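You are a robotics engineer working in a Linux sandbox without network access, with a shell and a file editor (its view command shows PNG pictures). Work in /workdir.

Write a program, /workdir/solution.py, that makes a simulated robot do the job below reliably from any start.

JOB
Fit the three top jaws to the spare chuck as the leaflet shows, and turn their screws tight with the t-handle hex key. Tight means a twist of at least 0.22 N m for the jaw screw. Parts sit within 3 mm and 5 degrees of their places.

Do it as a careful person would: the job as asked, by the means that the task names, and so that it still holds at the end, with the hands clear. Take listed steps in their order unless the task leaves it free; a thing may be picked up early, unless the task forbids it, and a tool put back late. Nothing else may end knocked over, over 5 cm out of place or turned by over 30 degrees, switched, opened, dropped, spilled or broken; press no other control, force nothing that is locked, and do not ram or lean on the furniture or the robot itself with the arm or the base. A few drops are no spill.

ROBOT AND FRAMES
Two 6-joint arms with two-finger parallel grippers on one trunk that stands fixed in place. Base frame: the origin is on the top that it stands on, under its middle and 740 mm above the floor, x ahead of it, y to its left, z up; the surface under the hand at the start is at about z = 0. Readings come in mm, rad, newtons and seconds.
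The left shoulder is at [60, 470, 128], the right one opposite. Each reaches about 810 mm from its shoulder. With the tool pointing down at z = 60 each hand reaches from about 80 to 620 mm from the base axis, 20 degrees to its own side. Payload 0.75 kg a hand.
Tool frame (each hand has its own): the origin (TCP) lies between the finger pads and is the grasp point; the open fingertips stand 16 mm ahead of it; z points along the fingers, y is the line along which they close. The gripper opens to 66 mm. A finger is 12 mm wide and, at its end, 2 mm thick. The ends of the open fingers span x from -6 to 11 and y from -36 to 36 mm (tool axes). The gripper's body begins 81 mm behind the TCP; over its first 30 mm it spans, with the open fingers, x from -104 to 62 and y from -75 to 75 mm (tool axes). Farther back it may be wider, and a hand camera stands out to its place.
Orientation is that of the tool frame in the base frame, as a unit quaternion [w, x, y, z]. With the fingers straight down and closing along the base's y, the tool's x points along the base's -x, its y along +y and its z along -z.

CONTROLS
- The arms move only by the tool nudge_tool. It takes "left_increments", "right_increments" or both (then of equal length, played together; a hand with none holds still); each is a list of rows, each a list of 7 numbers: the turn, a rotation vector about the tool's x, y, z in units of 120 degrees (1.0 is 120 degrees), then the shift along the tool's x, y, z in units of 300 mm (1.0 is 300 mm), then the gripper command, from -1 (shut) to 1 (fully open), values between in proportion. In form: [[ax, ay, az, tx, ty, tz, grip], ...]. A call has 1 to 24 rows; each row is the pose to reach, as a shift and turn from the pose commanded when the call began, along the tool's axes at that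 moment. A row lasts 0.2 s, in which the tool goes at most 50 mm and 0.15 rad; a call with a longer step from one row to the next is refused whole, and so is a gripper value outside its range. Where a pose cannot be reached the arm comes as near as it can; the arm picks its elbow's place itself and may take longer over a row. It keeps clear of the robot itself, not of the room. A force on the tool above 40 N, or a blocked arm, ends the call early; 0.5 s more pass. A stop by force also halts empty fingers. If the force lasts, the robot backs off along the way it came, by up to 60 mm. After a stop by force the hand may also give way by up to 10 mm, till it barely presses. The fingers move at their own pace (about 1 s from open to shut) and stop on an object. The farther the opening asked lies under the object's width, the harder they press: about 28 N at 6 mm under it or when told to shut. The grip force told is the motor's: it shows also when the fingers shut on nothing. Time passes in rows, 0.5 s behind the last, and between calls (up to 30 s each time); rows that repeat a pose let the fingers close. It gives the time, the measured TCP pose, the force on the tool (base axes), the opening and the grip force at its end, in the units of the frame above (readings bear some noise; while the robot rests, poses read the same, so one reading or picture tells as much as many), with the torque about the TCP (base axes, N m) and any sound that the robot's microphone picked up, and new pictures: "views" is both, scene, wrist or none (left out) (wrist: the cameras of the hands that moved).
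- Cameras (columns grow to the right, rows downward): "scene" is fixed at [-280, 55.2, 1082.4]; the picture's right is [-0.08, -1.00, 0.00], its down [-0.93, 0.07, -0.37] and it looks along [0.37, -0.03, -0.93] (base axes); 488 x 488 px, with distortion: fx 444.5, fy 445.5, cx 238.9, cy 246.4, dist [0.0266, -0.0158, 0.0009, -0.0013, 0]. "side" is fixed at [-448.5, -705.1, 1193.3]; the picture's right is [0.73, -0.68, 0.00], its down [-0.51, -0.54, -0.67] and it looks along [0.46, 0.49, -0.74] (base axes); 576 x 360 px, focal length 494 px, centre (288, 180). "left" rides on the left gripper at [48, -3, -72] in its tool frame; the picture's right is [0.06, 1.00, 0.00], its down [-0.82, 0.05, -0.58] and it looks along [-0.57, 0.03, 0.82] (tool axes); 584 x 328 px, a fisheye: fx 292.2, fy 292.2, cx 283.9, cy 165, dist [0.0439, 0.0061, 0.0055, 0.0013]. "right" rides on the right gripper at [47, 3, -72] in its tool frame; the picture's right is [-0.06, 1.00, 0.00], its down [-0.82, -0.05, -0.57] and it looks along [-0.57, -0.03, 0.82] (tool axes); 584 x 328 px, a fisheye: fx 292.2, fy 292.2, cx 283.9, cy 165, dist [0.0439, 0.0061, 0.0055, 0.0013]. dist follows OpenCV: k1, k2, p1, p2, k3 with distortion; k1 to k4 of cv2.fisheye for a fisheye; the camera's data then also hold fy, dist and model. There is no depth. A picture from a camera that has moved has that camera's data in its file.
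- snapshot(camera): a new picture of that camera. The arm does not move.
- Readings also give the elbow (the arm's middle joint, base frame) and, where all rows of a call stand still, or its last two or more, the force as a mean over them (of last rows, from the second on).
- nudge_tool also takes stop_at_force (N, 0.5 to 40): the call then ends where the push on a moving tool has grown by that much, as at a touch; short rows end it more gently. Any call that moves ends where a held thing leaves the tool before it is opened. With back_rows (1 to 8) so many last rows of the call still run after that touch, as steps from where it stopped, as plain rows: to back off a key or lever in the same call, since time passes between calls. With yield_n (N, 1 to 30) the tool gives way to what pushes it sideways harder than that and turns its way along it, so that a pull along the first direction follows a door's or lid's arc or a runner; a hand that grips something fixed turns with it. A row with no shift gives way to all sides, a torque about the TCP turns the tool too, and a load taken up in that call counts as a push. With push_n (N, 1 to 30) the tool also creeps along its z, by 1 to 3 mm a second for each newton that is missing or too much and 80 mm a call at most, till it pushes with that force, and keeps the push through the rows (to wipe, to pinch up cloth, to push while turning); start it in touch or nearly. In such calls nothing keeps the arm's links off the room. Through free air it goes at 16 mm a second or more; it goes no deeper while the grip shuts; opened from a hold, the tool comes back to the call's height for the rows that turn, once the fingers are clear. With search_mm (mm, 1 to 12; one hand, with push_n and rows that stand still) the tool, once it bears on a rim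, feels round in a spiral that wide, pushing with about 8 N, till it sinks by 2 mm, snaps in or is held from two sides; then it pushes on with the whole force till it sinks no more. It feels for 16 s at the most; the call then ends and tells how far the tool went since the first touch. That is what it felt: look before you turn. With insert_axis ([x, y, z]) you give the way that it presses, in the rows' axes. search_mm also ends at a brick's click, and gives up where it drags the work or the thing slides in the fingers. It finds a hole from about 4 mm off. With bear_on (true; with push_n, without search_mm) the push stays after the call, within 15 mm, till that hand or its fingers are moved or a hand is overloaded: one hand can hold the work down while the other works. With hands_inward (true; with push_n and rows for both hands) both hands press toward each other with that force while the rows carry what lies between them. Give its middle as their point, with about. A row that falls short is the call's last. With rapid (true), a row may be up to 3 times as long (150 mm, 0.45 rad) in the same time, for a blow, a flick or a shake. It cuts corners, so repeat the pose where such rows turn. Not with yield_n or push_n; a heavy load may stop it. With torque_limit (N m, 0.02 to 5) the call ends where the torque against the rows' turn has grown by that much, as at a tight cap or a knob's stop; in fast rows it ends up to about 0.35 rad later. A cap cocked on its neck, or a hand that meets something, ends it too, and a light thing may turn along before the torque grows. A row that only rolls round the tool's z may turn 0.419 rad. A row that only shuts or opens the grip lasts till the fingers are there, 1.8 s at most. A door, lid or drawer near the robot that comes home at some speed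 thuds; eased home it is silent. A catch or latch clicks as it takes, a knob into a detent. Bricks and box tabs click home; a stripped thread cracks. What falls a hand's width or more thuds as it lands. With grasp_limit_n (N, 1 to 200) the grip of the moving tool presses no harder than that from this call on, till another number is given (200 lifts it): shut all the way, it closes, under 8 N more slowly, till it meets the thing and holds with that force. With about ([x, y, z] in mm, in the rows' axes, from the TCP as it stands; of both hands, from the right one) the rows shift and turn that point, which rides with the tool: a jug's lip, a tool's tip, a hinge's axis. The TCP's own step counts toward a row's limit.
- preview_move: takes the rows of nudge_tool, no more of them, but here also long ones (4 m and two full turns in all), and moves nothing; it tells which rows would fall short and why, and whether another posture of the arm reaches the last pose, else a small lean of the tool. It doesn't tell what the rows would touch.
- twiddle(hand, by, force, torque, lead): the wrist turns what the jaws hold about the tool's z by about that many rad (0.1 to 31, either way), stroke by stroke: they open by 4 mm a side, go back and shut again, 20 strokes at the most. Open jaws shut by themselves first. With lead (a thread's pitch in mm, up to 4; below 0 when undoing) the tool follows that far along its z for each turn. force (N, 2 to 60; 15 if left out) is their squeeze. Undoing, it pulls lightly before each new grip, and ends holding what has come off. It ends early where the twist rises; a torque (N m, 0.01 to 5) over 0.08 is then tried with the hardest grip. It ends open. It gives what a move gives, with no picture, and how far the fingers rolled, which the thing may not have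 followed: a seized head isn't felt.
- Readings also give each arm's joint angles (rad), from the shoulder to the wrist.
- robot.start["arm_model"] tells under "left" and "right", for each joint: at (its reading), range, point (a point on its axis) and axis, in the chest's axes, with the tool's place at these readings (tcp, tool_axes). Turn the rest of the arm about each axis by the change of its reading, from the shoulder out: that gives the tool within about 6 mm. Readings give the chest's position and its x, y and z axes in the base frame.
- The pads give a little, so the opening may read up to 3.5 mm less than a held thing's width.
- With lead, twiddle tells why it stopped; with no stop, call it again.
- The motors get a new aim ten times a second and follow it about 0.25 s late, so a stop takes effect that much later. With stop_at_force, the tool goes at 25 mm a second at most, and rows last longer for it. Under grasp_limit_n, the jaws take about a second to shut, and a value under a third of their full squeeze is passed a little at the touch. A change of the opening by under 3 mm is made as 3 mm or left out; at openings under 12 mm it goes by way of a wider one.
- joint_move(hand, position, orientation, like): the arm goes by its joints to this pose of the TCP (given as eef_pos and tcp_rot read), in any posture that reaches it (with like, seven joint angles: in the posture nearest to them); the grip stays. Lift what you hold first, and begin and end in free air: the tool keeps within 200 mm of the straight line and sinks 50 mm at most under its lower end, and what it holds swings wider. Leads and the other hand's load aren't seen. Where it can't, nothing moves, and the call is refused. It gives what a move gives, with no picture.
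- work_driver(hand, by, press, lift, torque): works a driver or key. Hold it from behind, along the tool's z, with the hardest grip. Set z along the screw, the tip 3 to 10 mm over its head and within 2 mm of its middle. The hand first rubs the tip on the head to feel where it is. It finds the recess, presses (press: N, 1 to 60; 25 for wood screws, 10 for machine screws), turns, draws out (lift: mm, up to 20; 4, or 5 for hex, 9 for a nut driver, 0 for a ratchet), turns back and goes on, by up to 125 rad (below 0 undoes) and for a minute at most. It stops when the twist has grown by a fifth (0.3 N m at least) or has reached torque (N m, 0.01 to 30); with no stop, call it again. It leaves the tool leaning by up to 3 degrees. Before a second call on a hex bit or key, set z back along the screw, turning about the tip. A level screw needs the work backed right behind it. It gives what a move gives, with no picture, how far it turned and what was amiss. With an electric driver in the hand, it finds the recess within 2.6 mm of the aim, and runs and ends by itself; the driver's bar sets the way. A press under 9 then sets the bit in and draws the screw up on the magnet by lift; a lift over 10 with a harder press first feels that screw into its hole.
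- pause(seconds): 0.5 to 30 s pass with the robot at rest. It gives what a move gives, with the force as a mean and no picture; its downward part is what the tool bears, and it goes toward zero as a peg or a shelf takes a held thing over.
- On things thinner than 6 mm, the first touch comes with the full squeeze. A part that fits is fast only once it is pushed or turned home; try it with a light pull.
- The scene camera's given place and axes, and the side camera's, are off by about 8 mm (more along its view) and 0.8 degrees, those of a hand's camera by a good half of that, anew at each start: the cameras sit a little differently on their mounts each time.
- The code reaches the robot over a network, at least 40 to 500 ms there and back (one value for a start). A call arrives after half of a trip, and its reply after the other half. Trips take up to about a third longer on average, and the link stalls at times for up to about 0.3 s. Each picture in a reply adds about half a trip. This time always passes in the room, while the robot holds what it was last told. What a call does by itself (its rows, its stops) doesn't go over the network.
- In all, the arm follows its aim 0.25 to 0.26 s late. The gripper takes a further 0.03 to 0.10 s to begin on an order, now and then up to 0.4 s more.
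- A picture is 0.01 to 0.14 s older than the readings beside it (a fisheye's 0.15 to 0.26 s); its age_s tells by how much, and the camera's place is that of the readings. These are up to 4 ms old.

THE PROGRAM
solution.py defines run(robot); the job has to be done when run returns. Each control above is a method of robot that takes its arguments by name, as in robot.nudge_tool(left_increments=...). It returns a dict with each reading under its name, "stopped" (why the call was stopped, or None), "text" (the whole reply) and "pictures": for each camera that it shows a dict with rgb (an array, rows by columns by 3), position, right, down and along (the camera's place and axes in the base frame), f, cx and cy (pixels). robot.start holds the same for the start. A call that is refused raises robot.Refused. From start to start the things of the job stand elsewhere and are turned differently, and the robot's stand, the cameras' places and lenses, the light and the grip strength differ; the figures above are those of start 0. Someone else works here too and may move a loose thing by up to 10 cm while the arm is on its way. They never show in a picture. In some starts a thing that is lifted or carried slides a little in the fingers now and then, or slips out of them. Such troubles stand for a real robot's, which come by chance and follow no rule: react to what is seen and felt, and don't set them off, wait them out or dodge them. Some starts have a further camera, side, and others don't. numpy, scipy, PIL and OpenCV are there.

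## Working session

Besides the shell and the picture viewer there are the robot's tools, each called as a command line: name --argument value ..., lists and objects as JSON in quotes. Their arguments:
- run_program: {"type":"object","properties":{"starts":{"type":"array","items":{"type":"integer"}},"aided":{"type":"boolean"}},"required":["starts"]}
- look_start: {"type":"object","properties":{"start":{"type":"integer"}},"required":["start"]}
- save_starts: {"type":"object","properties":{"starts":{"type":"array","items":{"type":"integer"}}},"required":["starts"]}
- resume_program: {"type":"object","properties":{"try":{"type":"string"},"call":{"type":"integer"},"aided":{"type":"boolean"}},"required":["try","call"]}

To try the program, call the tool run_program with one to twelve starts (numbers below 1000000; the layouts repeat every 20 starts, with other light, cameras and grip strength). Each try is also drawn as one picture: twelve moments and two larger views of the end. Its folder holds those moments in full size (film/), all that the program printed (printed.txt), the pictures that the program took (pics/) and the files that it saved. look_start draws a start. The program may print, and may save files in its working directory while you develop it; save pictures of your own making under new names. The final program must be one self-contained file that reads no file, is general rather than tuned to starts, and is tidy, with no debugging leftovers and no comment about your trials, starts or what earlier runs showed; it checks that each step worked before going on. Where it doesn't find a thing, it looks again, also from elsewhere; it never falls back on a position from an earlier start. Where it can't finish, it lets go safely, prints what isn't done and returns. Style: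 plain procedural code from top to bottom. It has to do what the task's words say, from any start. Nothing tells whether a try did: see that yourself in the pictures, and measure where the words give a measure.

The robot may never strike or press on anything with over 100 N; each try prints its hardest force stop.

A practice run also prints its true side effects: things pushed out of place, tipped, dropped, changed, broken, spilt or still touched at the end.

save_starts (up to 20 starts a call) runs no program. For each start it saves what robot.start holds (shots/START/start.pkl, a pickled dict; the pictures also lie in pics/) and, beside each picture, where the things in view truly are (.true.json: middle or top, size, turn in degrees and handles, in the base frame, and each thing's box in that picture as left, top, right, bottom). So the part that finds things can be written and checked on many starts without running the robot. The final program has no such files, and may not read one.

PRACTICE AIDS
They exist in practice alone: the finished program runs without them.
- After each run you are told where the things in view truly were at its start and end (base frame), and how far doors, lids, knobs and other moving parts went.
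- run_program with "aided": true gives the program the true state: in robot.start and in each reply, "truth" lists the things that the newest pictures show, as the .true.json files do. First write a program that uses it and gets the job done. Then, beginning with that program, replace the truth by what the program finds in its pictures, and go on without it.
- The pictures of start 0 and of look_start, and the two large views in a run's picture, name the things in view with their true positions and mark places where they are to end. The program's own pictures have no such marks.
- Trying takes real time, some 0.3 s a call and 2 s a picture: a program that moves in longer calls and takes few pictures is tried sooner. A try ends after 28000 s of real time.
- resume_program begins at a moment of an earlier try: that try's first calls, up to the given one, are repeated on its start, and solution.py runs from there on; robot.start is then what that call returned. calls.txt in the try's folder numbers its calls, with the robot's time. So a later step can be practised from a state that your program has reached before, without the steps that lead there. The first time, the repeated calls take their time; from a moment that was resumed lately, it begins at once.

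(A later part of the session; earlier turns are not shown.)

```bash
cd /workdir; ls runs/003_start0 runs/003_start0/*/ | head -120; cat runs/003_start0/printed.txt | cut -c1-1500; cat runs/003_start0/calls.txt | head
```

```text
runs/003_start0:
calls.txt
film
film.png
log.pkl
pics
printed.txt
solution.py

runs/003_start0/film/:
00_0s.png
01_5s.png
02_5s.png
03_11s.png
04_18s.png
05_18s.png
06_23s.png
07_23s.png
08_29s.png
09_36s.png
10_36s.png
11_36s.png

runs/003_start0/pics/:
000_left.json
000_left.png
000_right.json
000_right.png
000_scene.json
000_scene.png
000_side.json
000_side.png
002_left.json
002_left.png
004_left.json
004_left.png
006_left.json
006_left.png
011_left.json
011_left.png
013_left.json
013_left.png
015_left.json
015_left.png
018_left.json
018_left.png
020_left.json
020_left.png
022_left.json
022_left.png
024_left.json
024_left.png
027_left.json
027_left.png
029_left.json
029_left.png
031_left.json
031_left.png
034_left.json
034_left.png
036_left.json
036_left.png
038_right.json
038_right.png
041_right.json
041_right.png
043_right.json
043_right.png
045_right.json
045_right.png
047_right.json
047_right.png
050_right.json
050_right.png
[{'name': 't-nut', 'centre': [34.0, 176.0, 9.0], 'size': [30.0, 17.0, 18.0], 'yaw': -36.0, 'tilt': 0, 'foot_top_z': [0.0, 19.0]}, {'name': 'top jaw', 'centre': [206.0, 184.0, 20.0], 'size': [63.0, 30.0, 40.0], 'yaw': -16.0, 'tilt': 0, 'foot_top_z': [0.0, 40.0]}, {'name': 't-nut', 'centre': [174.0, 255.0, 9.0], 'size': [30.0, 17.0, 18.0], 'yaw': -34.0, 'tilt': 0, 'foot_top_z': [0.0, 19.0]}, {'name': 'top jaw', 'centre': [112.0, 175.0, 20.0], 'size': [63.0, 30.0, 40.0], 'yaw': 20.0, 'tilt': 0, 'foot_top_z': [0.0, 40.0]}, {'name': 't-nut', 'centre': [177.0, 342.0, 9.0], 'size': [30.0, 17.0, 18.0], 'yaw': -16.0, 'tilt':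 0, 'foot_top_z': [0.0, 19.0]}, {'name': 'top jaw', 'centre': [243.0, 339.0, 20.0], 'size': [63.0, 30.0, 40.0], 'yaw': -35.0, 'tilt': 0, 'foot_top_z': [0.0, 40.0]}, {'name': 'jaw screw', 'centre': [50.0, -195.0, 21.0], 'size': [16.0, 16.0, 30.0], 'yaw': -90.0, 'tilt': 0, 'foot_top_z': [6.0, 36.0]}, {'name': 'jaw screw', 'centre': [50.0, -240.0, 21.0], 'size': [16.0, 16.0, 30.0], 'yaw': -90.0, 'tilt': 0, 'foot_top_z': [6.0, 36.0]}, {'name': 'jaw screw', 'centre': [50.0, -285.0, 21.0], 'size': [16.0, 16.0, 30.0], 'yaw': -90.0, 'tilt': 0, 'foot_top_z': [6.0, 36.0]}, {'name': 't-handle hex key', 'centre': [180.0, -250.0, 57.0], 'size': [84.0, 18.0, 102.0], 'yaw': -90.0, 'tilt': 0, 'foot_top_z': [6.0, 108.0]}, {'name': 'leaflet', 'centre': [463.0, -22.0, 133.0], 'size': [420.0, 193.0, 265.0], 'yaw': -101.0, 'tilt': 0, 'foot_top_z': [0.0, 265.0]}]
   1.8 left [262.0, 61.2, 294.1] [0.7 0.5 0. ] F [-4.2, 8.0, -7.0] w 66.1 0.1 None [1.112, 0.454, 0.0, 0.696, 0.003, 2.005, 1.112]
time: 1.8
left_eef_pos: [262.0, 61.2, 294.1]
left_tcp_rot: [-0.004, 0.0, 1.0, 0.006]
left_contact_force: [-4.2, 8.0, -7.0]
left_wrist_torque: [-0.12, -0.08, 0.01]
left_width: 66.1
left_grip_force: 0.1
left_joint angles: [1.112, 0.454, 0.0, 0.696, 0.003, 2.005, 1.112]
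left_elbow: [142.0, 303.9, 372.1]
right_eef_pos: [395.9, -469.7, 204.3]
right_tcp_rot: [-0.005, 0.001, 1.0, 0.0]
right_contact_force: [0.1, 0.5, 1.0]
right_wrist_torque: [0.05, 0.02, 0.01]
right_width: 66.1
right_grip_force: 0.1
right_joint angles: [0.002, -0.066, 0.0, 1.73, 0.0, 1.491, 0.002]
right_elbow: [99.0, -470.1, 431.0]
chest position: [-0.1, 0.2, 128.0]
chest axes: [[1.0, 0.0, 0.0], [0.0, 1.0, 0.0], [0.0, 0.0, 1.0]]
taken
dict_keys(['stopped', 'text', 'taken', 'truth', 'pictures'])
   3.0 left [249.8, 2.5, 253.5] [ 1.  -9.1 -0.2] F [-3.0, 9.3, -5.0] w 66.1 0.1 None [1.246, 0.595, 0.0, 0.609, -0.164, 1.901, 1.185]
   4.7 left [261.3, 83.7, 263.4] [ 2.1 -8.9 -0.2] F [2.5, -6.5, 4.3] w 66.1 0.0 None [1.161, 0.258, 0.0, 1.117, -0.157, 1.733, 1.129]
refused left [260, -60, 260] it found no way there; nothing moved
refused left [260, -60, 180] it found no way there; nothing moved
   6.5 left [260.6, 88.4, 173.5] [ 2.2 -9.1 -0.3] F [3.1, -6.8, 2.3] w 66.1 0.0 None [1.161, 0.23, 0.0, 1.459, -0.161, 1.426, 1.175]
   7.9 left [201.0, 3.3, 153.6] [ 0.7 -0.1  0. ] F [-1.3, 6.9, -1.4] w 66.1 0.0 None [1.279, 0.476, 0.0, 1.141, -0.003, 1.536, 1.278]
   9.4 left [189.1, 2.4, 134.0] [ 0.9 19.9  0.3] F [-3.8, 6.8, -3.0] w 66.1 0.1 None [1.173, 0.567, 0.0, 1.094, 0.316, 1.63, 1.173]
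   11.5 left [161.1, 40.6, 111.2] [  1.4   2.3 -89.3] F [1.6, -7.3, 0.5] w 66.1 0.1 None [1.34, 0.354, 0.0, 1.478, 0.0, 1.351, -0.222]
   12.8 left [157.8, 76.1, 92.0] [  0.4   0.5 -90.6] F [0.9, -9.6, 4.6] w 66.1 0.1 None [1.328, 0.244, 0.0, 1.712, -0.002, 1.197, -0.253]
   14.3 left [158.8, 79.9, 179.2] [  1.7   2.9 -90.3] F [-0.1, 1.0, -2.7] w 66.1 0.2 None [1.321, 0.188, 0.0, 1.492, 0.002, 1.513, -0.255]
   16.3 left [200.4, 217.5, 192.4] [ 1.6  0.9 -0.3] F [2.6, -4.6, 2.1] w 66.1 0.1 None [1.063, -0.202, 0.0, 1.913, 0.0, 1.464, 1.054]
   17.8 left [210.7, 200.0, 81.8] [ 0.2  0.1 -0.1] F [0.4, -1.1, 2.8] w 66.1 0.1 None [1.061, -0.035, 0.0, 2.122, 0.0, 1.056, 1.058]
   20.0 left [210.3, 200.1, 79.6] [  0.    0.3 -89.8] F [-0.8, 0.4, 0.8] w 66.1 0.1 None [1.061, -0.031, 0.0, 2.126, 0.002, 1.052, -0.508]
   21.3 left [180.6, 241.0, 54.3] [  0.5   2.2 -90. ] F [3.0, -3.7, -0.8] w 66.1 0.0 None [1.086, -0.113, 0.0, 2.325, 0.002, 0.965, -0.489]
   23.5 left [178.7, 251.4, 44.2] [ 1.4  0.8 -0.5] F [1.7, -4.6, -1.2] w 66.1 0.1 None [1.073, -0.126, 0.0, 2.379, 0.002, 0.916, 1.063]
   25.4 left [300.2, 347.7, 237.8] [ 0.9  1.8 -0.1] F [0.8, -0.2, -2.6] w 66.1 0.0 None [0.469, -0.271, 0.0, 1.827, 0.0, 1.623, 0.466]
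   27.4 right [252.0, -249.8, 248.4] [-1.6  1.3 -0.2] F [0.1, 0.6, -3.0] w 66.1 0.0 None [0.853, -0.197, 0.0, 1.721, 0.0, 1.653, 0.855]
   28.9 right [221.3, -250.2, 154.2] [-1.3  0.8 -0.1] F [2.9, 2.6, 0.7] w 66.1 0.1 None [0.939, -0.232, 0.0, 2.072, -0.002, 1.328, 0.939]
   30.4 right [101.4, -240.4, 96.4] [-1.3  0.2 -0.1] F [1.4, 3.9, 0.9] w 66.1 0.0 None [1.393, -0.291, 0.0, 2.335, 0.0, 1.122, 1.395]
   31.7 right [61.8, -240.1, 71.3] [ 0.  -0.1 -0.1] F [0.7, 0.9, 2.4] w 66.1 0.0 None [1.564, -0.269, 0.0, 2.41, -0.002, 1.002, 1.566]
   33.3 right [60.4, -241.0, 190.6] [-1.7 -0.1  0. ] F [0.5, 0.0, -3.4] w 66.1 0.0 None [1.571, -0.401, 0.0, 2.098, 0.0, 1.477, 1.569]
   35.6 right [297.3, -349.9, 246.2] [-0.2  0.5  0. ] F [-3.3, -1.6, -2.9] w 66.1 0.0 None [0.468, -0.3, 0.0, 1.824, 0.002, 1.627, 0.468]
1 1.8 s joint_move
2 1.9 s snapshot
3 3.0 s joint_move
4 3.2 s snapshot
5 4.7 s joint_move
6 4.8 s snapshot
7 6.5 s joint_move
8 6.6 s snapshot
9 7.9 s joint_move
10 8.1 s snapshot
```

View /workdir/runs/003_start0/film.png

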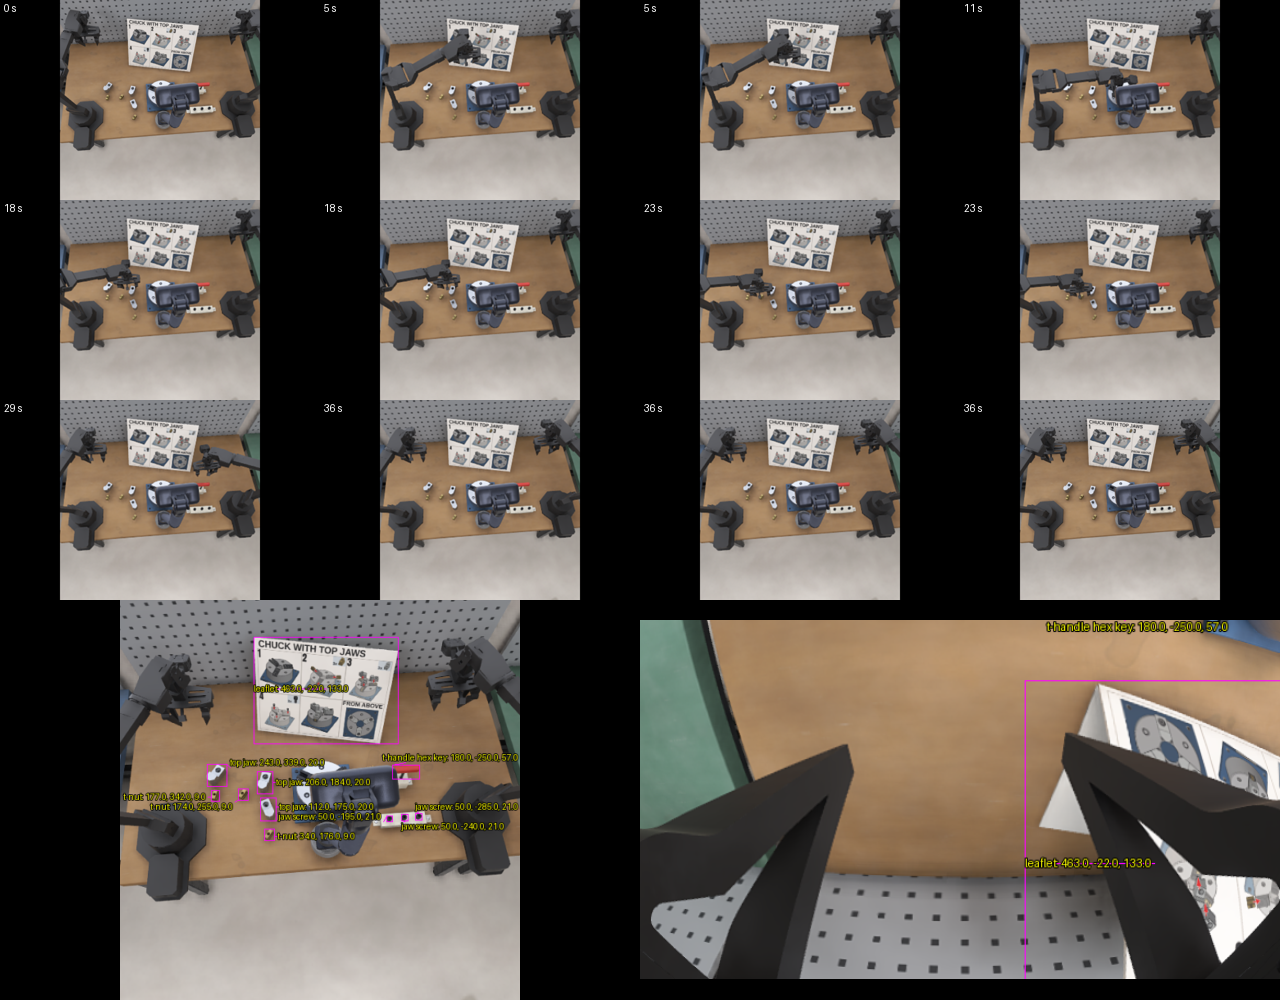

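```bash
cd /workdir; cat > dev/mont.py <<'EOF'
import sys,glob,cv2,numpy as np,os
def mont(files,out,cols=2,scale=1.0,rot=False):
    ims=[]
    for f in files:
        im=cv2.imread(f) if isinstance(f,str) else f
        if rot: im=im[::-1,::-1].copy()
        im=cv2.resize(im,None,fx=scale,fy=scale,interpolation=cv2.INTER_CUBIC if scale>1 else cv2.INTER_AREA)
        if isinstance(f,str): cv2.putText(im,os.path.basename(f)[:-4],(3,14),0,0.5,(0,255,255),1)
        ims.append(im)
    H=max(i.shape[0] for i in ims);W=max(i.shape[1] for i in ims)
    ims=[cv2.copyMakeBorder(i,0,H-i.shape[0],0,W-i.shape[1],0) for i in ims]
    while len(ims)%cols: ims.append(ims[0]*0)
    cv2.imwrite(out,np.vstack([np.hstack(ims[i:i+cols]) for i in range(0,len(ims),cols)]))
if __name__=='__main__':
    mont(sys.argv[5:],sys.argv[1],int(sys.argv[2]),float(sys.argv[3]),int(sys.argv[4]))
EOF
P=runs/003_start0/pics; python3 dev/mont.py v/a.png 2 1.5 1 $P/{002,004,006,011}_left.png; python3 dev/mont.py v/b.png 2 1.5 0 $P/{013,015,018,020,022,024}_left.png;  python3 dev/mont.py v/c.png 2 1.5 0 $P/{027,029,031,034}_left.png $P/{041,043,045,047}_right.png
```

```text
(no output)
```

View /workdir/v/a.png

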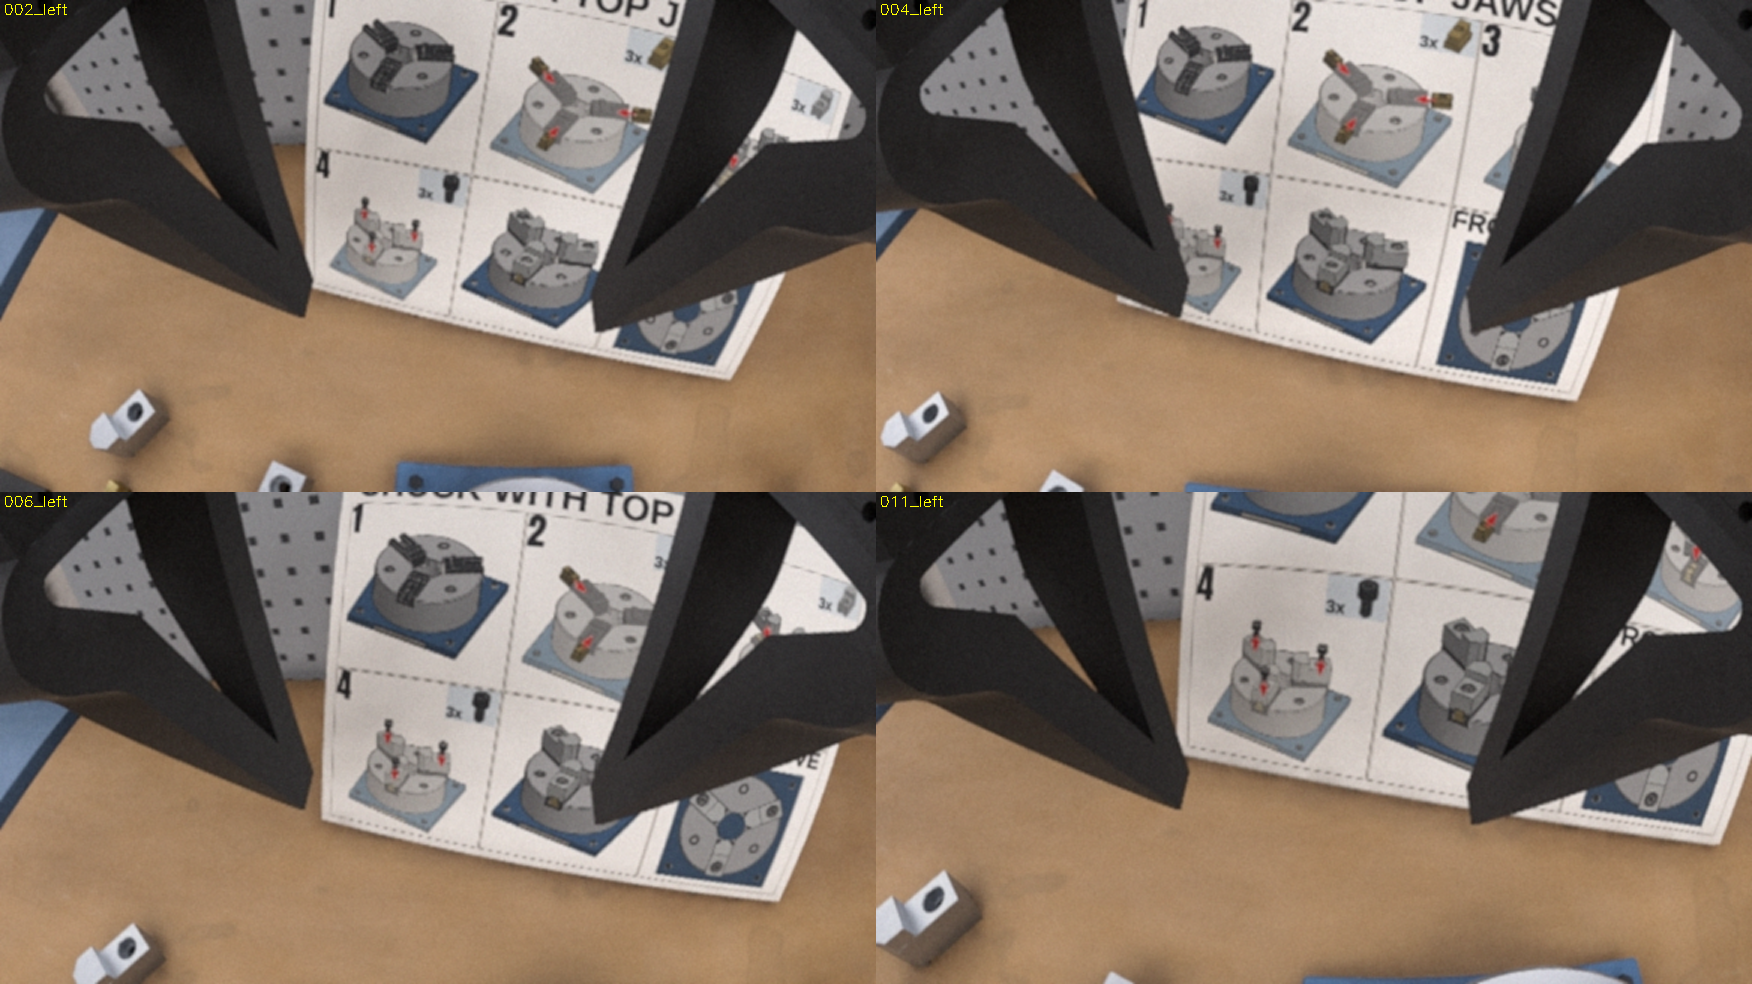

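View /workdir/v/b.png

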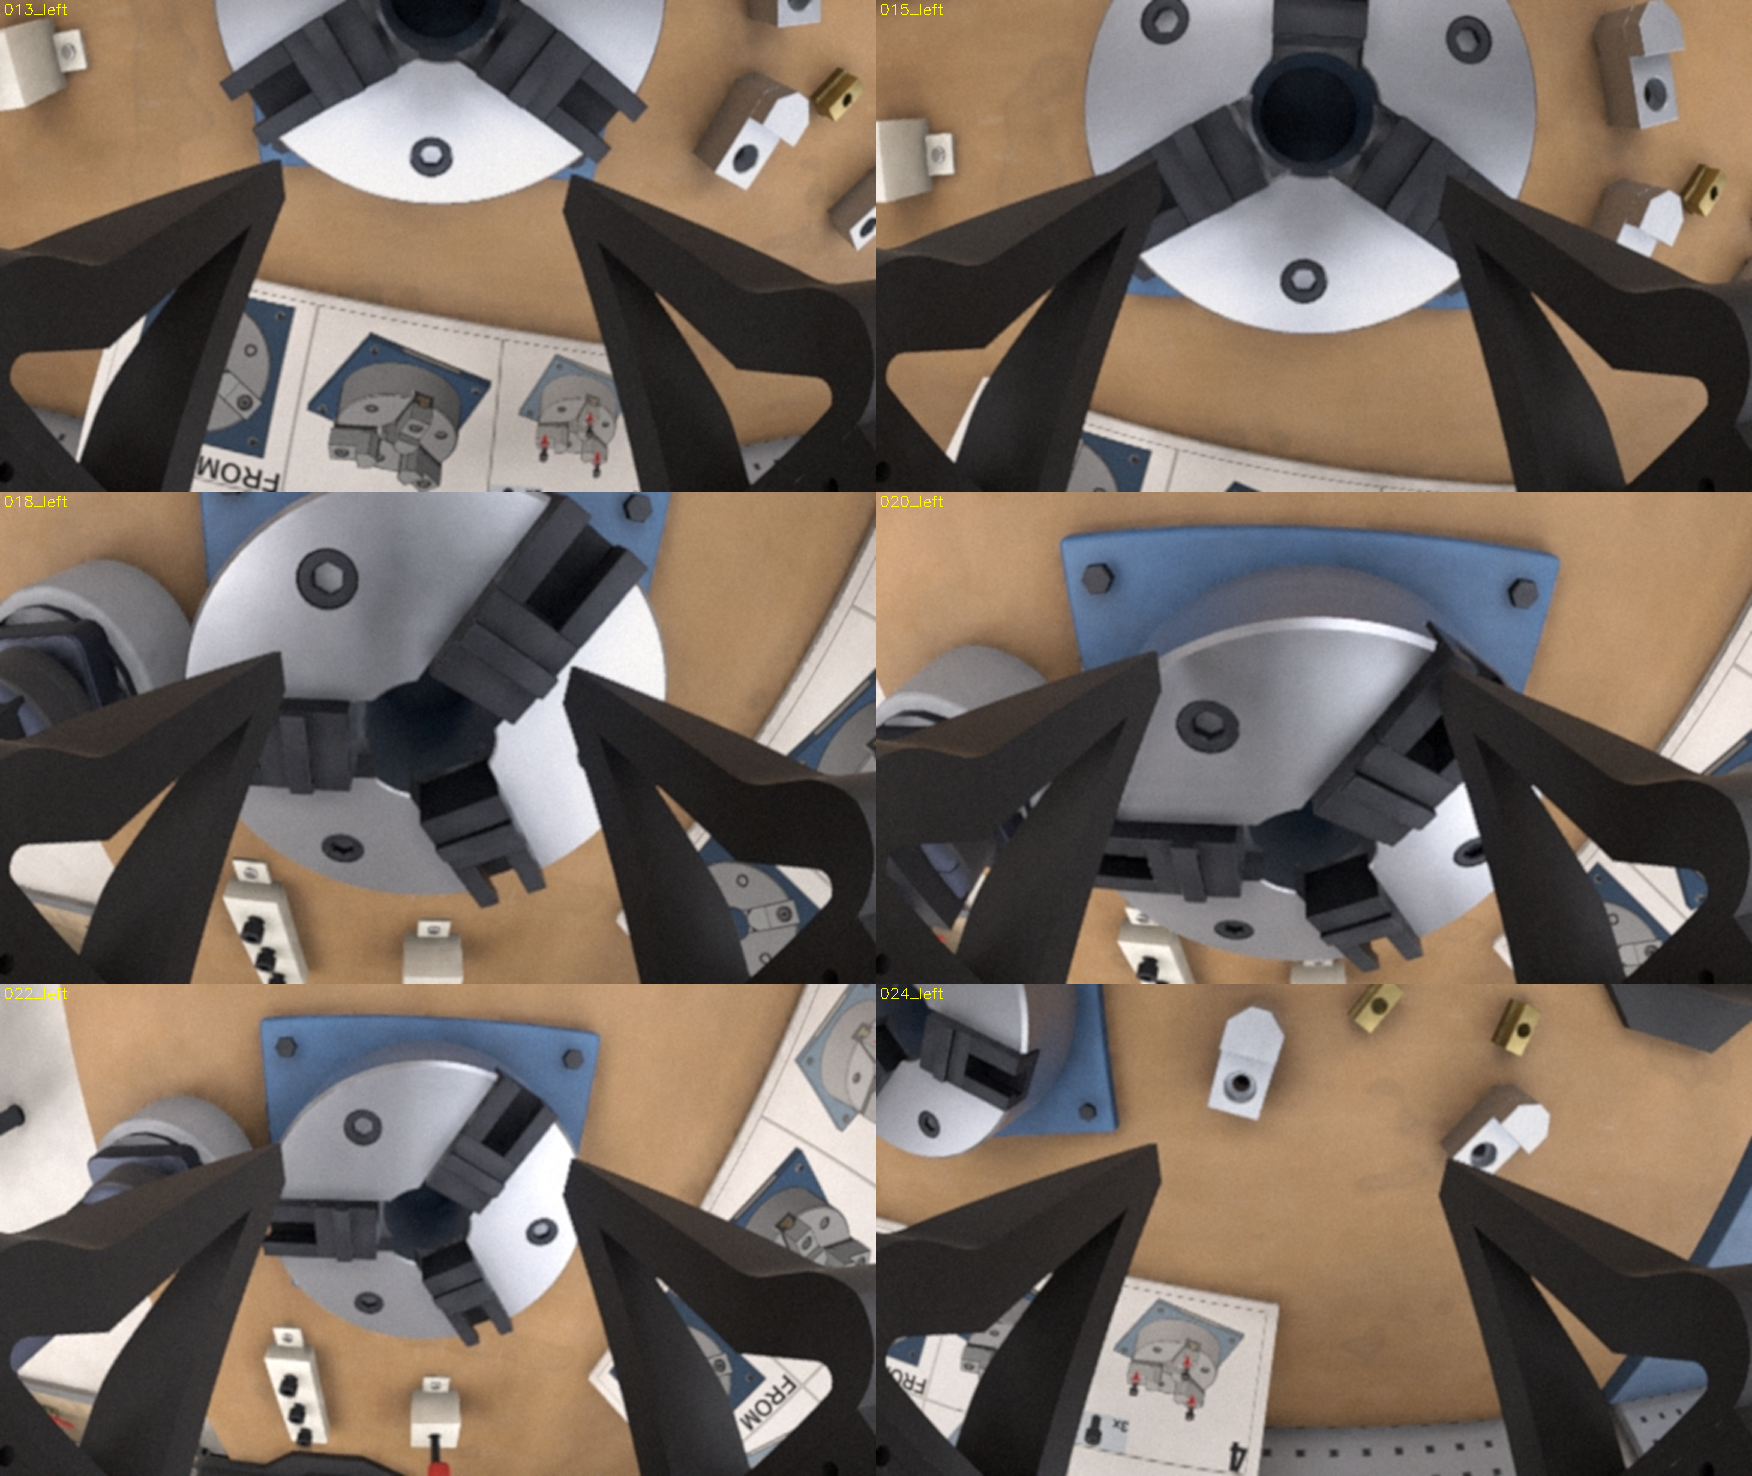

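View /workdir/v/c.png

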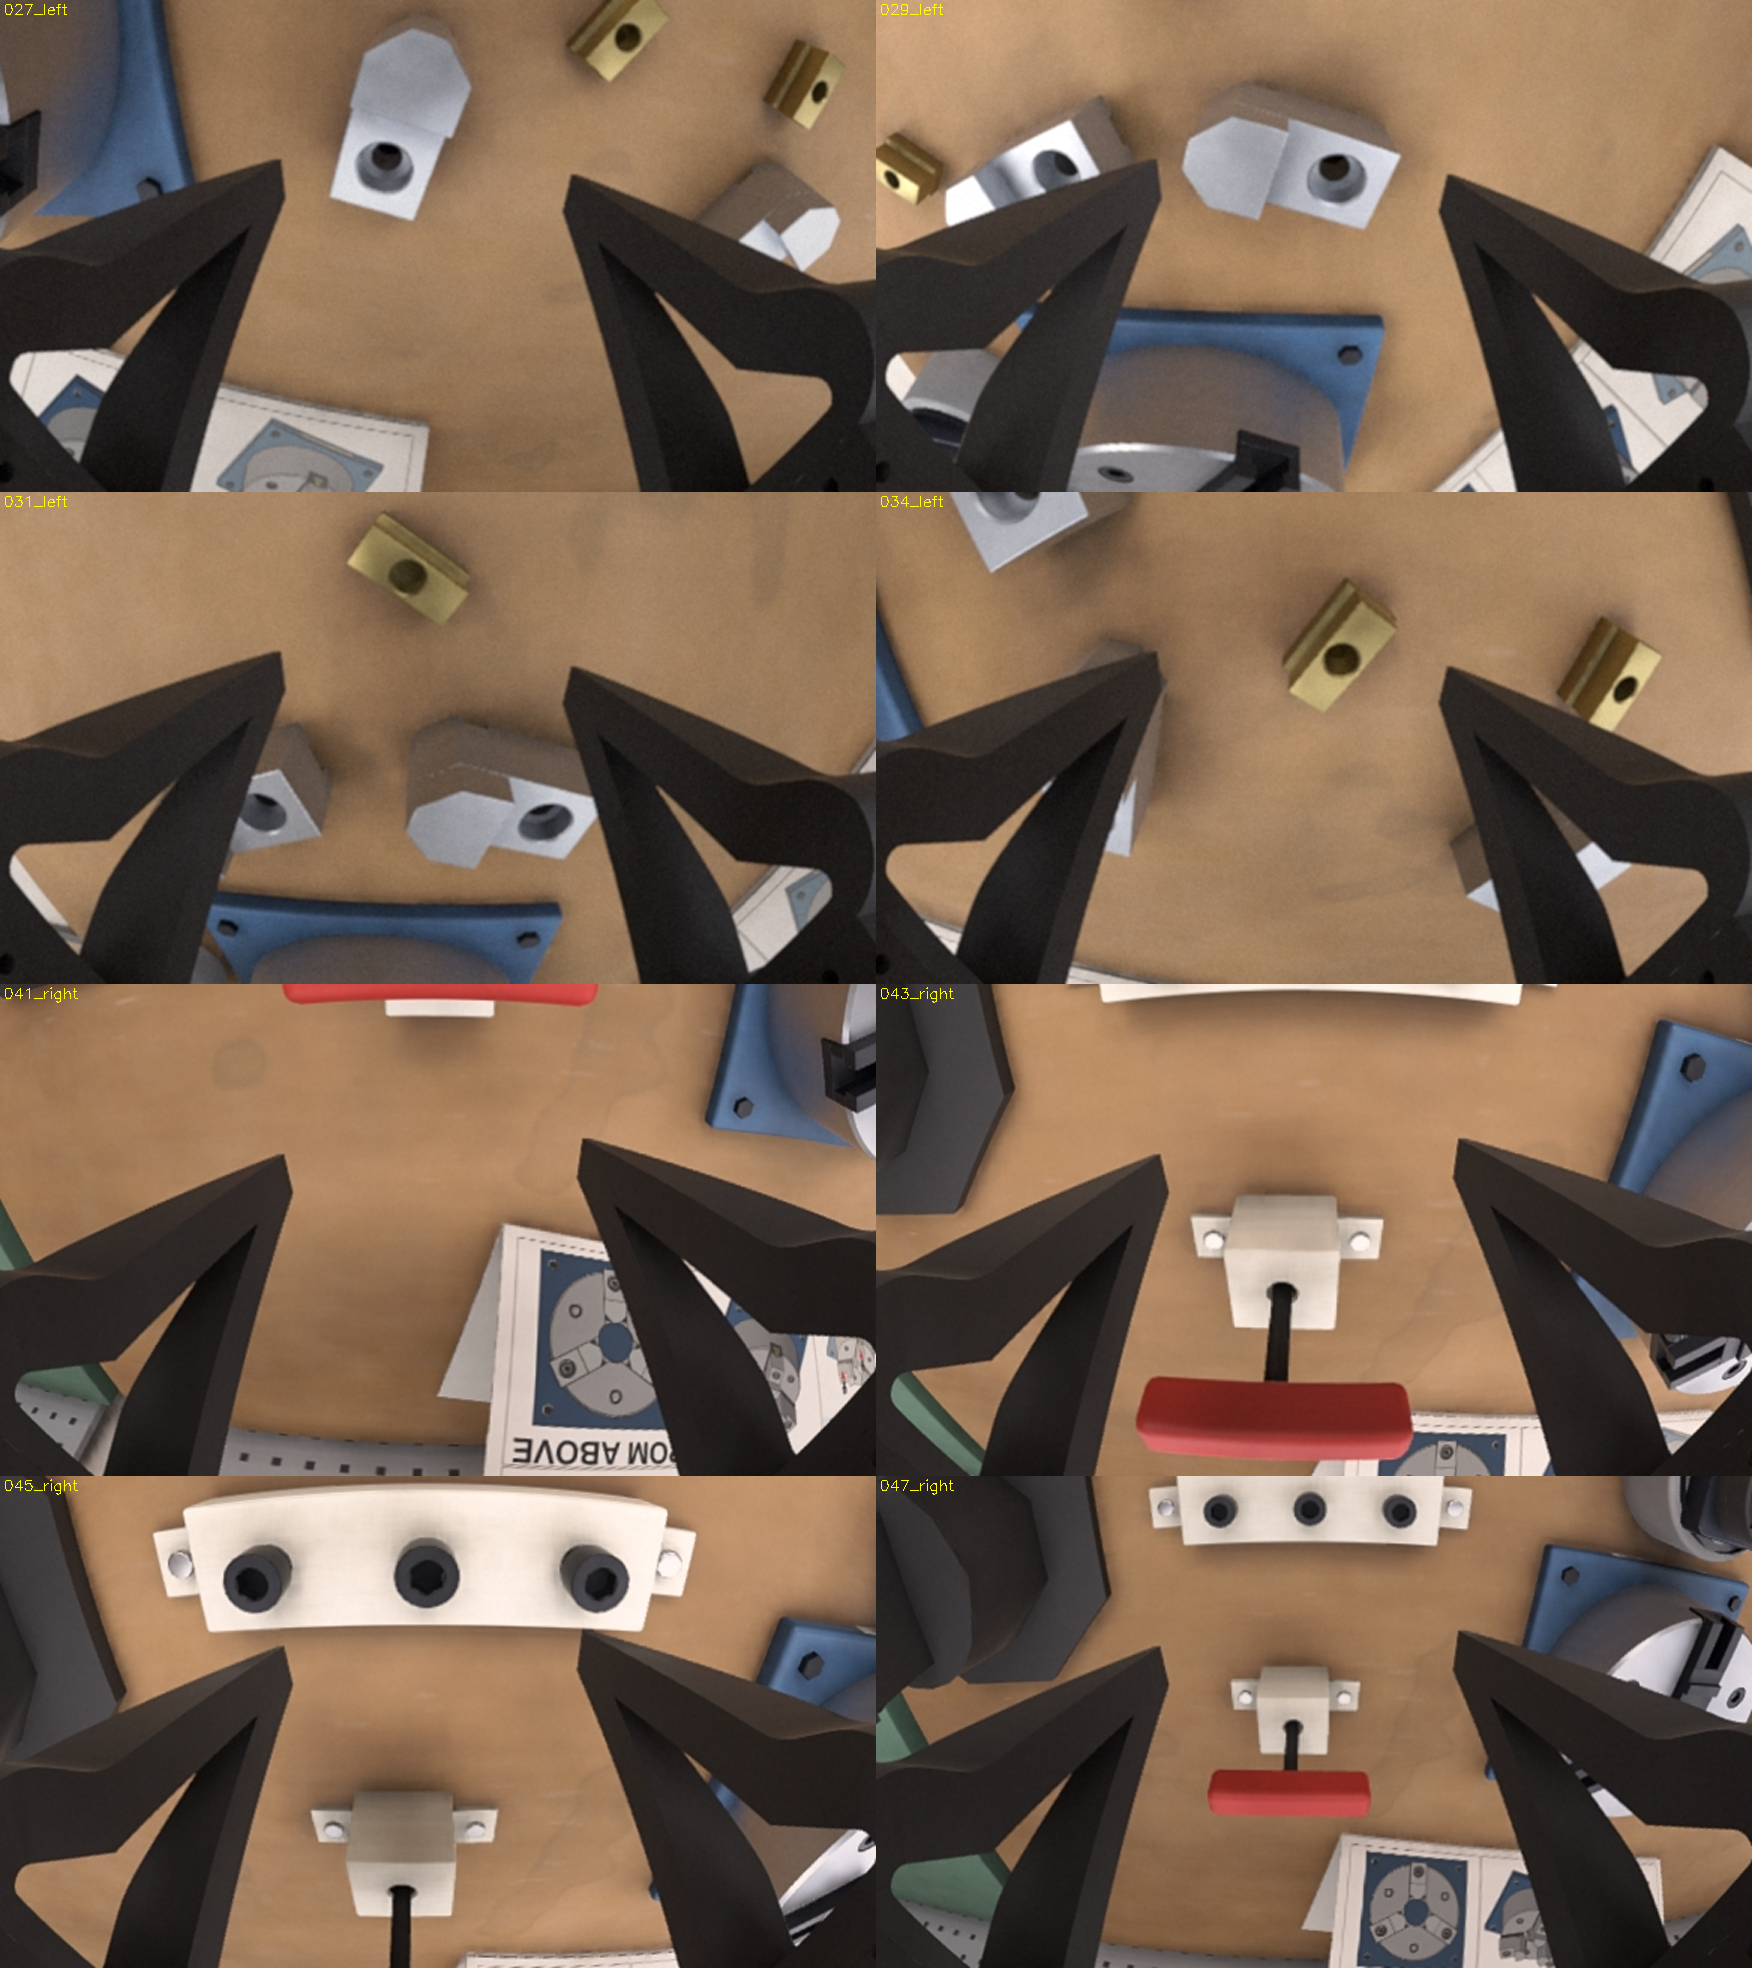

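```bash
cd /workdir; python3 -c "
import cv2,numpy as np
P='runs/003_start0/pics/'
def crop(f,b,s=6,g=0.6):
    im=cv2.imread(P+f)[b[1]:b[3],b[0]:b[2]]
    im=(255*(im/255.)**g).astype(np.uint8)
    return cv2.resize(im,None,fx=s,fy=s,interpolation=cv2.INTER_CUBIC)
a=np.hstack([crop('018_left.png',(270,0,440,160),5),crop('043_right.png',(484,160,584,320),5)])
b=np.hstack([crop('024_left.png',(0,0,130,120),5),crop('029_left.png',(200,208,340,328),5)])
cv2.imwrite('v/a.png',np.vstack([a,b]))
import pickle
for s in range(20):
    d=pickle.load(open(f'shots/{s}/start.pkl','rb'))
    o=[]
    for c in ['left','right','scene']:
        g=cv2.cvtColor(d['pictures'][c]['rgb'],cv2.COLOR_RGB2GRAY).astype(np.float32)
        gm=np.hypot(cv2.Sobel(g,-1,1,0),cv2.Sobel(g,-1,0,1)); g2=cv2.GaussianBlur(g,(0,0),1.5); gm2=np.hypot(cv2.Sobel(g2,-1,1,0),cv2.Sobel(g2,-1,0,1))
        m=gm2>np.percentile(gm2,99)
        p=d['pictures'][c]
        o.append((c,round(float(gm[m].mean()/gm2[m].mean()),2),round(float(np.median(np.abs(g-g2))),2),p['f'],p['cx'],p['cy']))
    from scipy.spatial.transform import Rotation as Rot
    x=[]
    for c in ['left','right']:
        q=d[c+'_tcp_rot'];R=Rot.from_quat([*q[1:],q[0]]).as_matrix();p=d['pictures'][c]
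        x.append((np.round(R.T@(p['position']-d[c+'_eef_pos']),1).tolist(),np.round(R.T@p['along'],2).tolist(),np.round(R.T@p['right'],2).tolist()))
    print(s,o);print('     ',x)
"
```

```text
0 [('left', 1.52, 1.22, 292.2, 283.9, 165.0), ('right', 1.67, 0.63, 292.2, 283.9, 165.0), ('scene', 1.88, 1.01, 444.5, 238.9, 246.4)]
      [([47.2, -2.5, -70.6], [-0.57, 0.04, 0.82], [0.06, 1.0, -0.0]), ([46.3, 2.6, -71.6], [-0.57, -0.03, 0.82], [-0.06, 1.0, -0.0])]
1 [('left', 1.87, 0.85, 292.2, 283.9, 165.0), ('right', 1.49, 1.43, 292.2, 283.9, 165.0), ('scene', 1.97, 1.46, 471.0, 238.9, 246.4)]
      [([46.9, -2.5, -70.3], [-0.57, 0.04, 0.82], [0.06, 1.0, -0.0]), ([46.8, 1.3, -71.2], [-0.57, -0.03, 0.82], [-0.06, 1.0, -0.0])]
2 [('left', 1.64, 0.85, 292.2, 283.9, 165.0), ('right', 1.74, 0.81, 292.2, 283.9, 165.0), ('scene', 2.01, 1.79, 573.9, 238.9, 246.4)]
      [([47.5, -2.2, -69.9], [-0.57, 0.03, 0.82], [0.06, 1.0, 0.0]), ([46.1, 2.2, -71.5], [-0.57, -0.03, 0.82], [-0.06, 1.0, -0.0])]
3 [('left', 1.48, 1.4, 292.2, 283.9, 165.0), ('right', 1.7, 0.68, 292.2, 283.9, 165.0), ('scene', 1.76, 1.58, 567.1, 238.9, 246.4)]
      [([48.0, -2.0, -70.5], [-0.57, 0.03, 0.82], [0.06, 1.0, 0.0]), ([46.4, 3.7, -71.3], [-0.57, -0.04, 0.82], [-0.06, 1.0, 0.0])]
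4 [('left', 1.76, 1.51, 292.2, 283.9, 165.0), ('right', 1.8, 1.77, 292.2, 283.9, 165.0), ('scene', 1.75, 1.77, 458.6, 238.9, 246.4)]
      [([46.8, -2.2, -70.7], [-0.57, 0.04, 0.82], [0.06, 1.0, -0.0]), ([46.1, 2.3, -71.3], [-0.57, -0.03, 0.82], [-0.06, 1.0, -0.0])]
5 [('left', 2.01, 1.64, 292.2, 283.9, 165.0), ('right', 1.84, 0.93, 292.2, 283.9, 165.0), ('scene', 1.89, 1.8, 460.0, 238.9, 246.4)]
      [([47.4, -2.2, -71.2], [-0.57, 0.04, 0.82], [0.06, 1.0, -0.0]), ([46.5, 2.9, -71.8], [-0.57, -0.03, 0.82], [-0.06, 1.0, 0.0])]
6 [('left', 1.6, 0.91, 292.2, 283.9, 165.0), ('right', 1.84, 0.86, 292.2, 283.9, 165.0), ('scene', 2.02, 1.28, 658.6, 238.9, 246.4)]
      [([46.5, -3.0, -70.7], [-0.57, 0.03, 0.82], [0.06, 1.0, 0.0]), ([47.8, 1.2, -71.1], [-0.57, -0.04, 0.82], [-0.06, 1.0, 0.0])]
7 [('left', 1.68, 0.71, 292.2, 283.9, 165.0), ('right', 1.67, 1.56, 292.2, 283.9, 165.0), ('scene', 1.94, 0.73, 614.8, 238.9, 246.4)]
      [([48.0, -2.4, -70.6], [-0.58, 0.03, 0.82], [0.06, 1.0, 0.0]), ([46.9, 4.1, -71.5], [-0.57, -0.03, 0.82], [-0.06, 1.0, -0.0])]
8 [('left', 1.88, 0.65, 292.2, 283.9, 165.0), ('right', 1.69, 1.16, 292.2, 283.9, 165.0), ('scene', 1.95, 0.85, 658.6, 238.9, 246.4)]
      [([46.7, -2.1, -70.6], [-0.57, 0.03, 0.82], [0.06, 1.0, 0.0]), ([46.4, 2.1, -71.3], [-0.57, -0.03, 0.82], [-0.06, 1.0, -0.0])]
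9 [('left', 1.76, 0.73, 292.2, 283.9, 165.0), ('right', 1.72, 0.53, 292.2, 283.9, 165.0), ('scene', 1.85, 1.07, 556.4, 238.9, 246.4)]
      [([46.7, -3.0, -71.0], [-0.58, 0.03, 0.82], [0.06, 1.0, 0.0]), ([47.7, 1.9, -71.3], [-0.57, -0.03, 0.82], [-0.06, 1.0, 0.0])]
10 [('left', 1.61, 0.88, 292.2, 283.9, 165.0), ('right', 1.74, 1.49, 292.2, 283.9, 165.0), ('scene', 1.91, 0.93, 497.6, 238.9, 246.4)]
      [([47.9, -2.1, -70.5], [-0.58, 0.03, 0.82], [0.06, 1.0, 0.0]), ([45.9, 3.7, -71.4], [-0.57, -0.04, 0.82], [-0.06, 1.0, 0.0])]
11 [('left', 1.76, 0.84, 292.2, 283.9, 165.0), ('right', 1.83, 0.72, 292.2, 283.9, 165.0), ('scene', 1.89, 0.88, 466.3, 238.9, 246.4)]
      [([47.6, -2.2, -70.3], [-0.57, 0.03, 0.82], [0.06, 1.0, -0.0]), ([46.2, 3.4, -71.1], [-0.57, -0.04, 0.82], [-0.06, 1.0, 0.0])]
12 [('left', 1.66, 0.69, 292.2, 283.9, 165.0), ('right', 1.58, 0.53, 292.2, 283.9, 165.0), ('scene', 1.86, 1.39, 478.2, 238.9, 246.4)]
      [([47.0, -2.4, -70.6], [-0.57, 0.03, 0.82], [0.06, 1.0, 0.0]), ([46.5, 1.8, -71.2], [-0.57, -0.04, 0.82], [-0.06, 1.0, 0.0])]
13 [('left', 1.57, 0.66, 292.2, 283.9, 165.0), ('right', 1.59, 0.85, 292.2, 283.9, 165.0), ('scene', 1.99, 1.17, 658.6, 238.9, 246.4)]
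      [([45.9, -2.1, -68.4], [-0.57, 0.04, 0.82], [0.06, 1.0, -0.0]), ([46.5, 3.4, -71.2], [-0.58, -0.03, 0.82], [-0.06, 1.0, -0.0])]
14 [('left', 1.77, 0.61, 292.2, 283.9, 165.0), ('right', 1.44, 1.06, 292.2, 283.9, 165.0), ('scene', 1.76, 1.43, 574.2, 238.9, 246.4)]
      [([48.2, -2.2, -70.5], [-0.58, 0.03, 0.82], [0.06, 1.0, 0.0]), ([46.4, 3.8, -71.4], [-0.57, -0.04, 0.82], [-0.06, 1.0, 0.0])]
15 [('left', 1.92, 0.93, 292.2, 283.9, 165.0), ('right', 1.83, 0.76, 292.2, 283.9, 165.0), ('scene', 1.76, 1.18, 436.8, 238.9, 246.4)]
      [([48.8, -3.5, -69.6], [-0.57, 0.03, 0.82], [0.06, 1.0, 0.0]), ([48.6, 2.2, -71.3], [-0.57, -0.03, 0.82], [-0.06, 1.0, -0.0])]
16 [('left', 1.66, 1.77, 292.2, 283.9, 165.0), ('right', 1.75, 0.66, 292.2, 283.9, 165.0), ('scene', 1.87, 0.85, 556.1, 238.9, 246.4)]
      [([48.5, -2.1, -70.6], [-0.57, 0.04, 0.82], [0.06, 1.0, -0.0]), ([47.0, 4.2, -71.3], [-0.57, -0.03, 0.82], [-0.06, 1.0, -0.0])]
17 [('left', 1.65, 1.57, 292.2, 283.9, 165.0), ('right', 1.8, 1.62, 292.2, 283.9, 165.0), ('scene', 1.73, 1.96, 642.4, 238.9, 246.4)]
      [([48.0, -3.5, -71.1], [-0.57, 0.03, 0.82], [0.06, 1.0, 0.0]), ([48.4, 3.3, -71.3], [-0.57, -0.04, 0.82], [-0.06, 1.0, 0.0])]
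18 [('left', 1.48, 0.57, 292.2, 283.9, 165.0), ('right', 1.88, 1.05, 292.2, 283.9, 165.0), ('scene', 2.03, 0.99, 423.1, 238.9, 246.4)]
      [([46.8, -2.3, -70.7], [-0.57, 0.03, 0.82], [0.06, 1.0, -0.0]), ([46.6, 2.0, -71.4], [-0.57, -0.03, 0.82], [-0.06, 1.0, -0.0])]
19 [('left', 1.84, 1.07, 292.2, 283.9, 165.0), ('right', 1.47, 0.53, 292.2, 283.9, 165.0), ('scene', 1.78, 0.85, 454.5, 238.9, 246.4)]
      [([48.3, -2.8, -70.4], [-0.58, 0.03, 0.82], [0.06, 1.0, 0.0]), ([48.0, 4.1, -71.4], [-0.57, -0.04, 0.82], [-0.06, 1.0, 0.0])]
```

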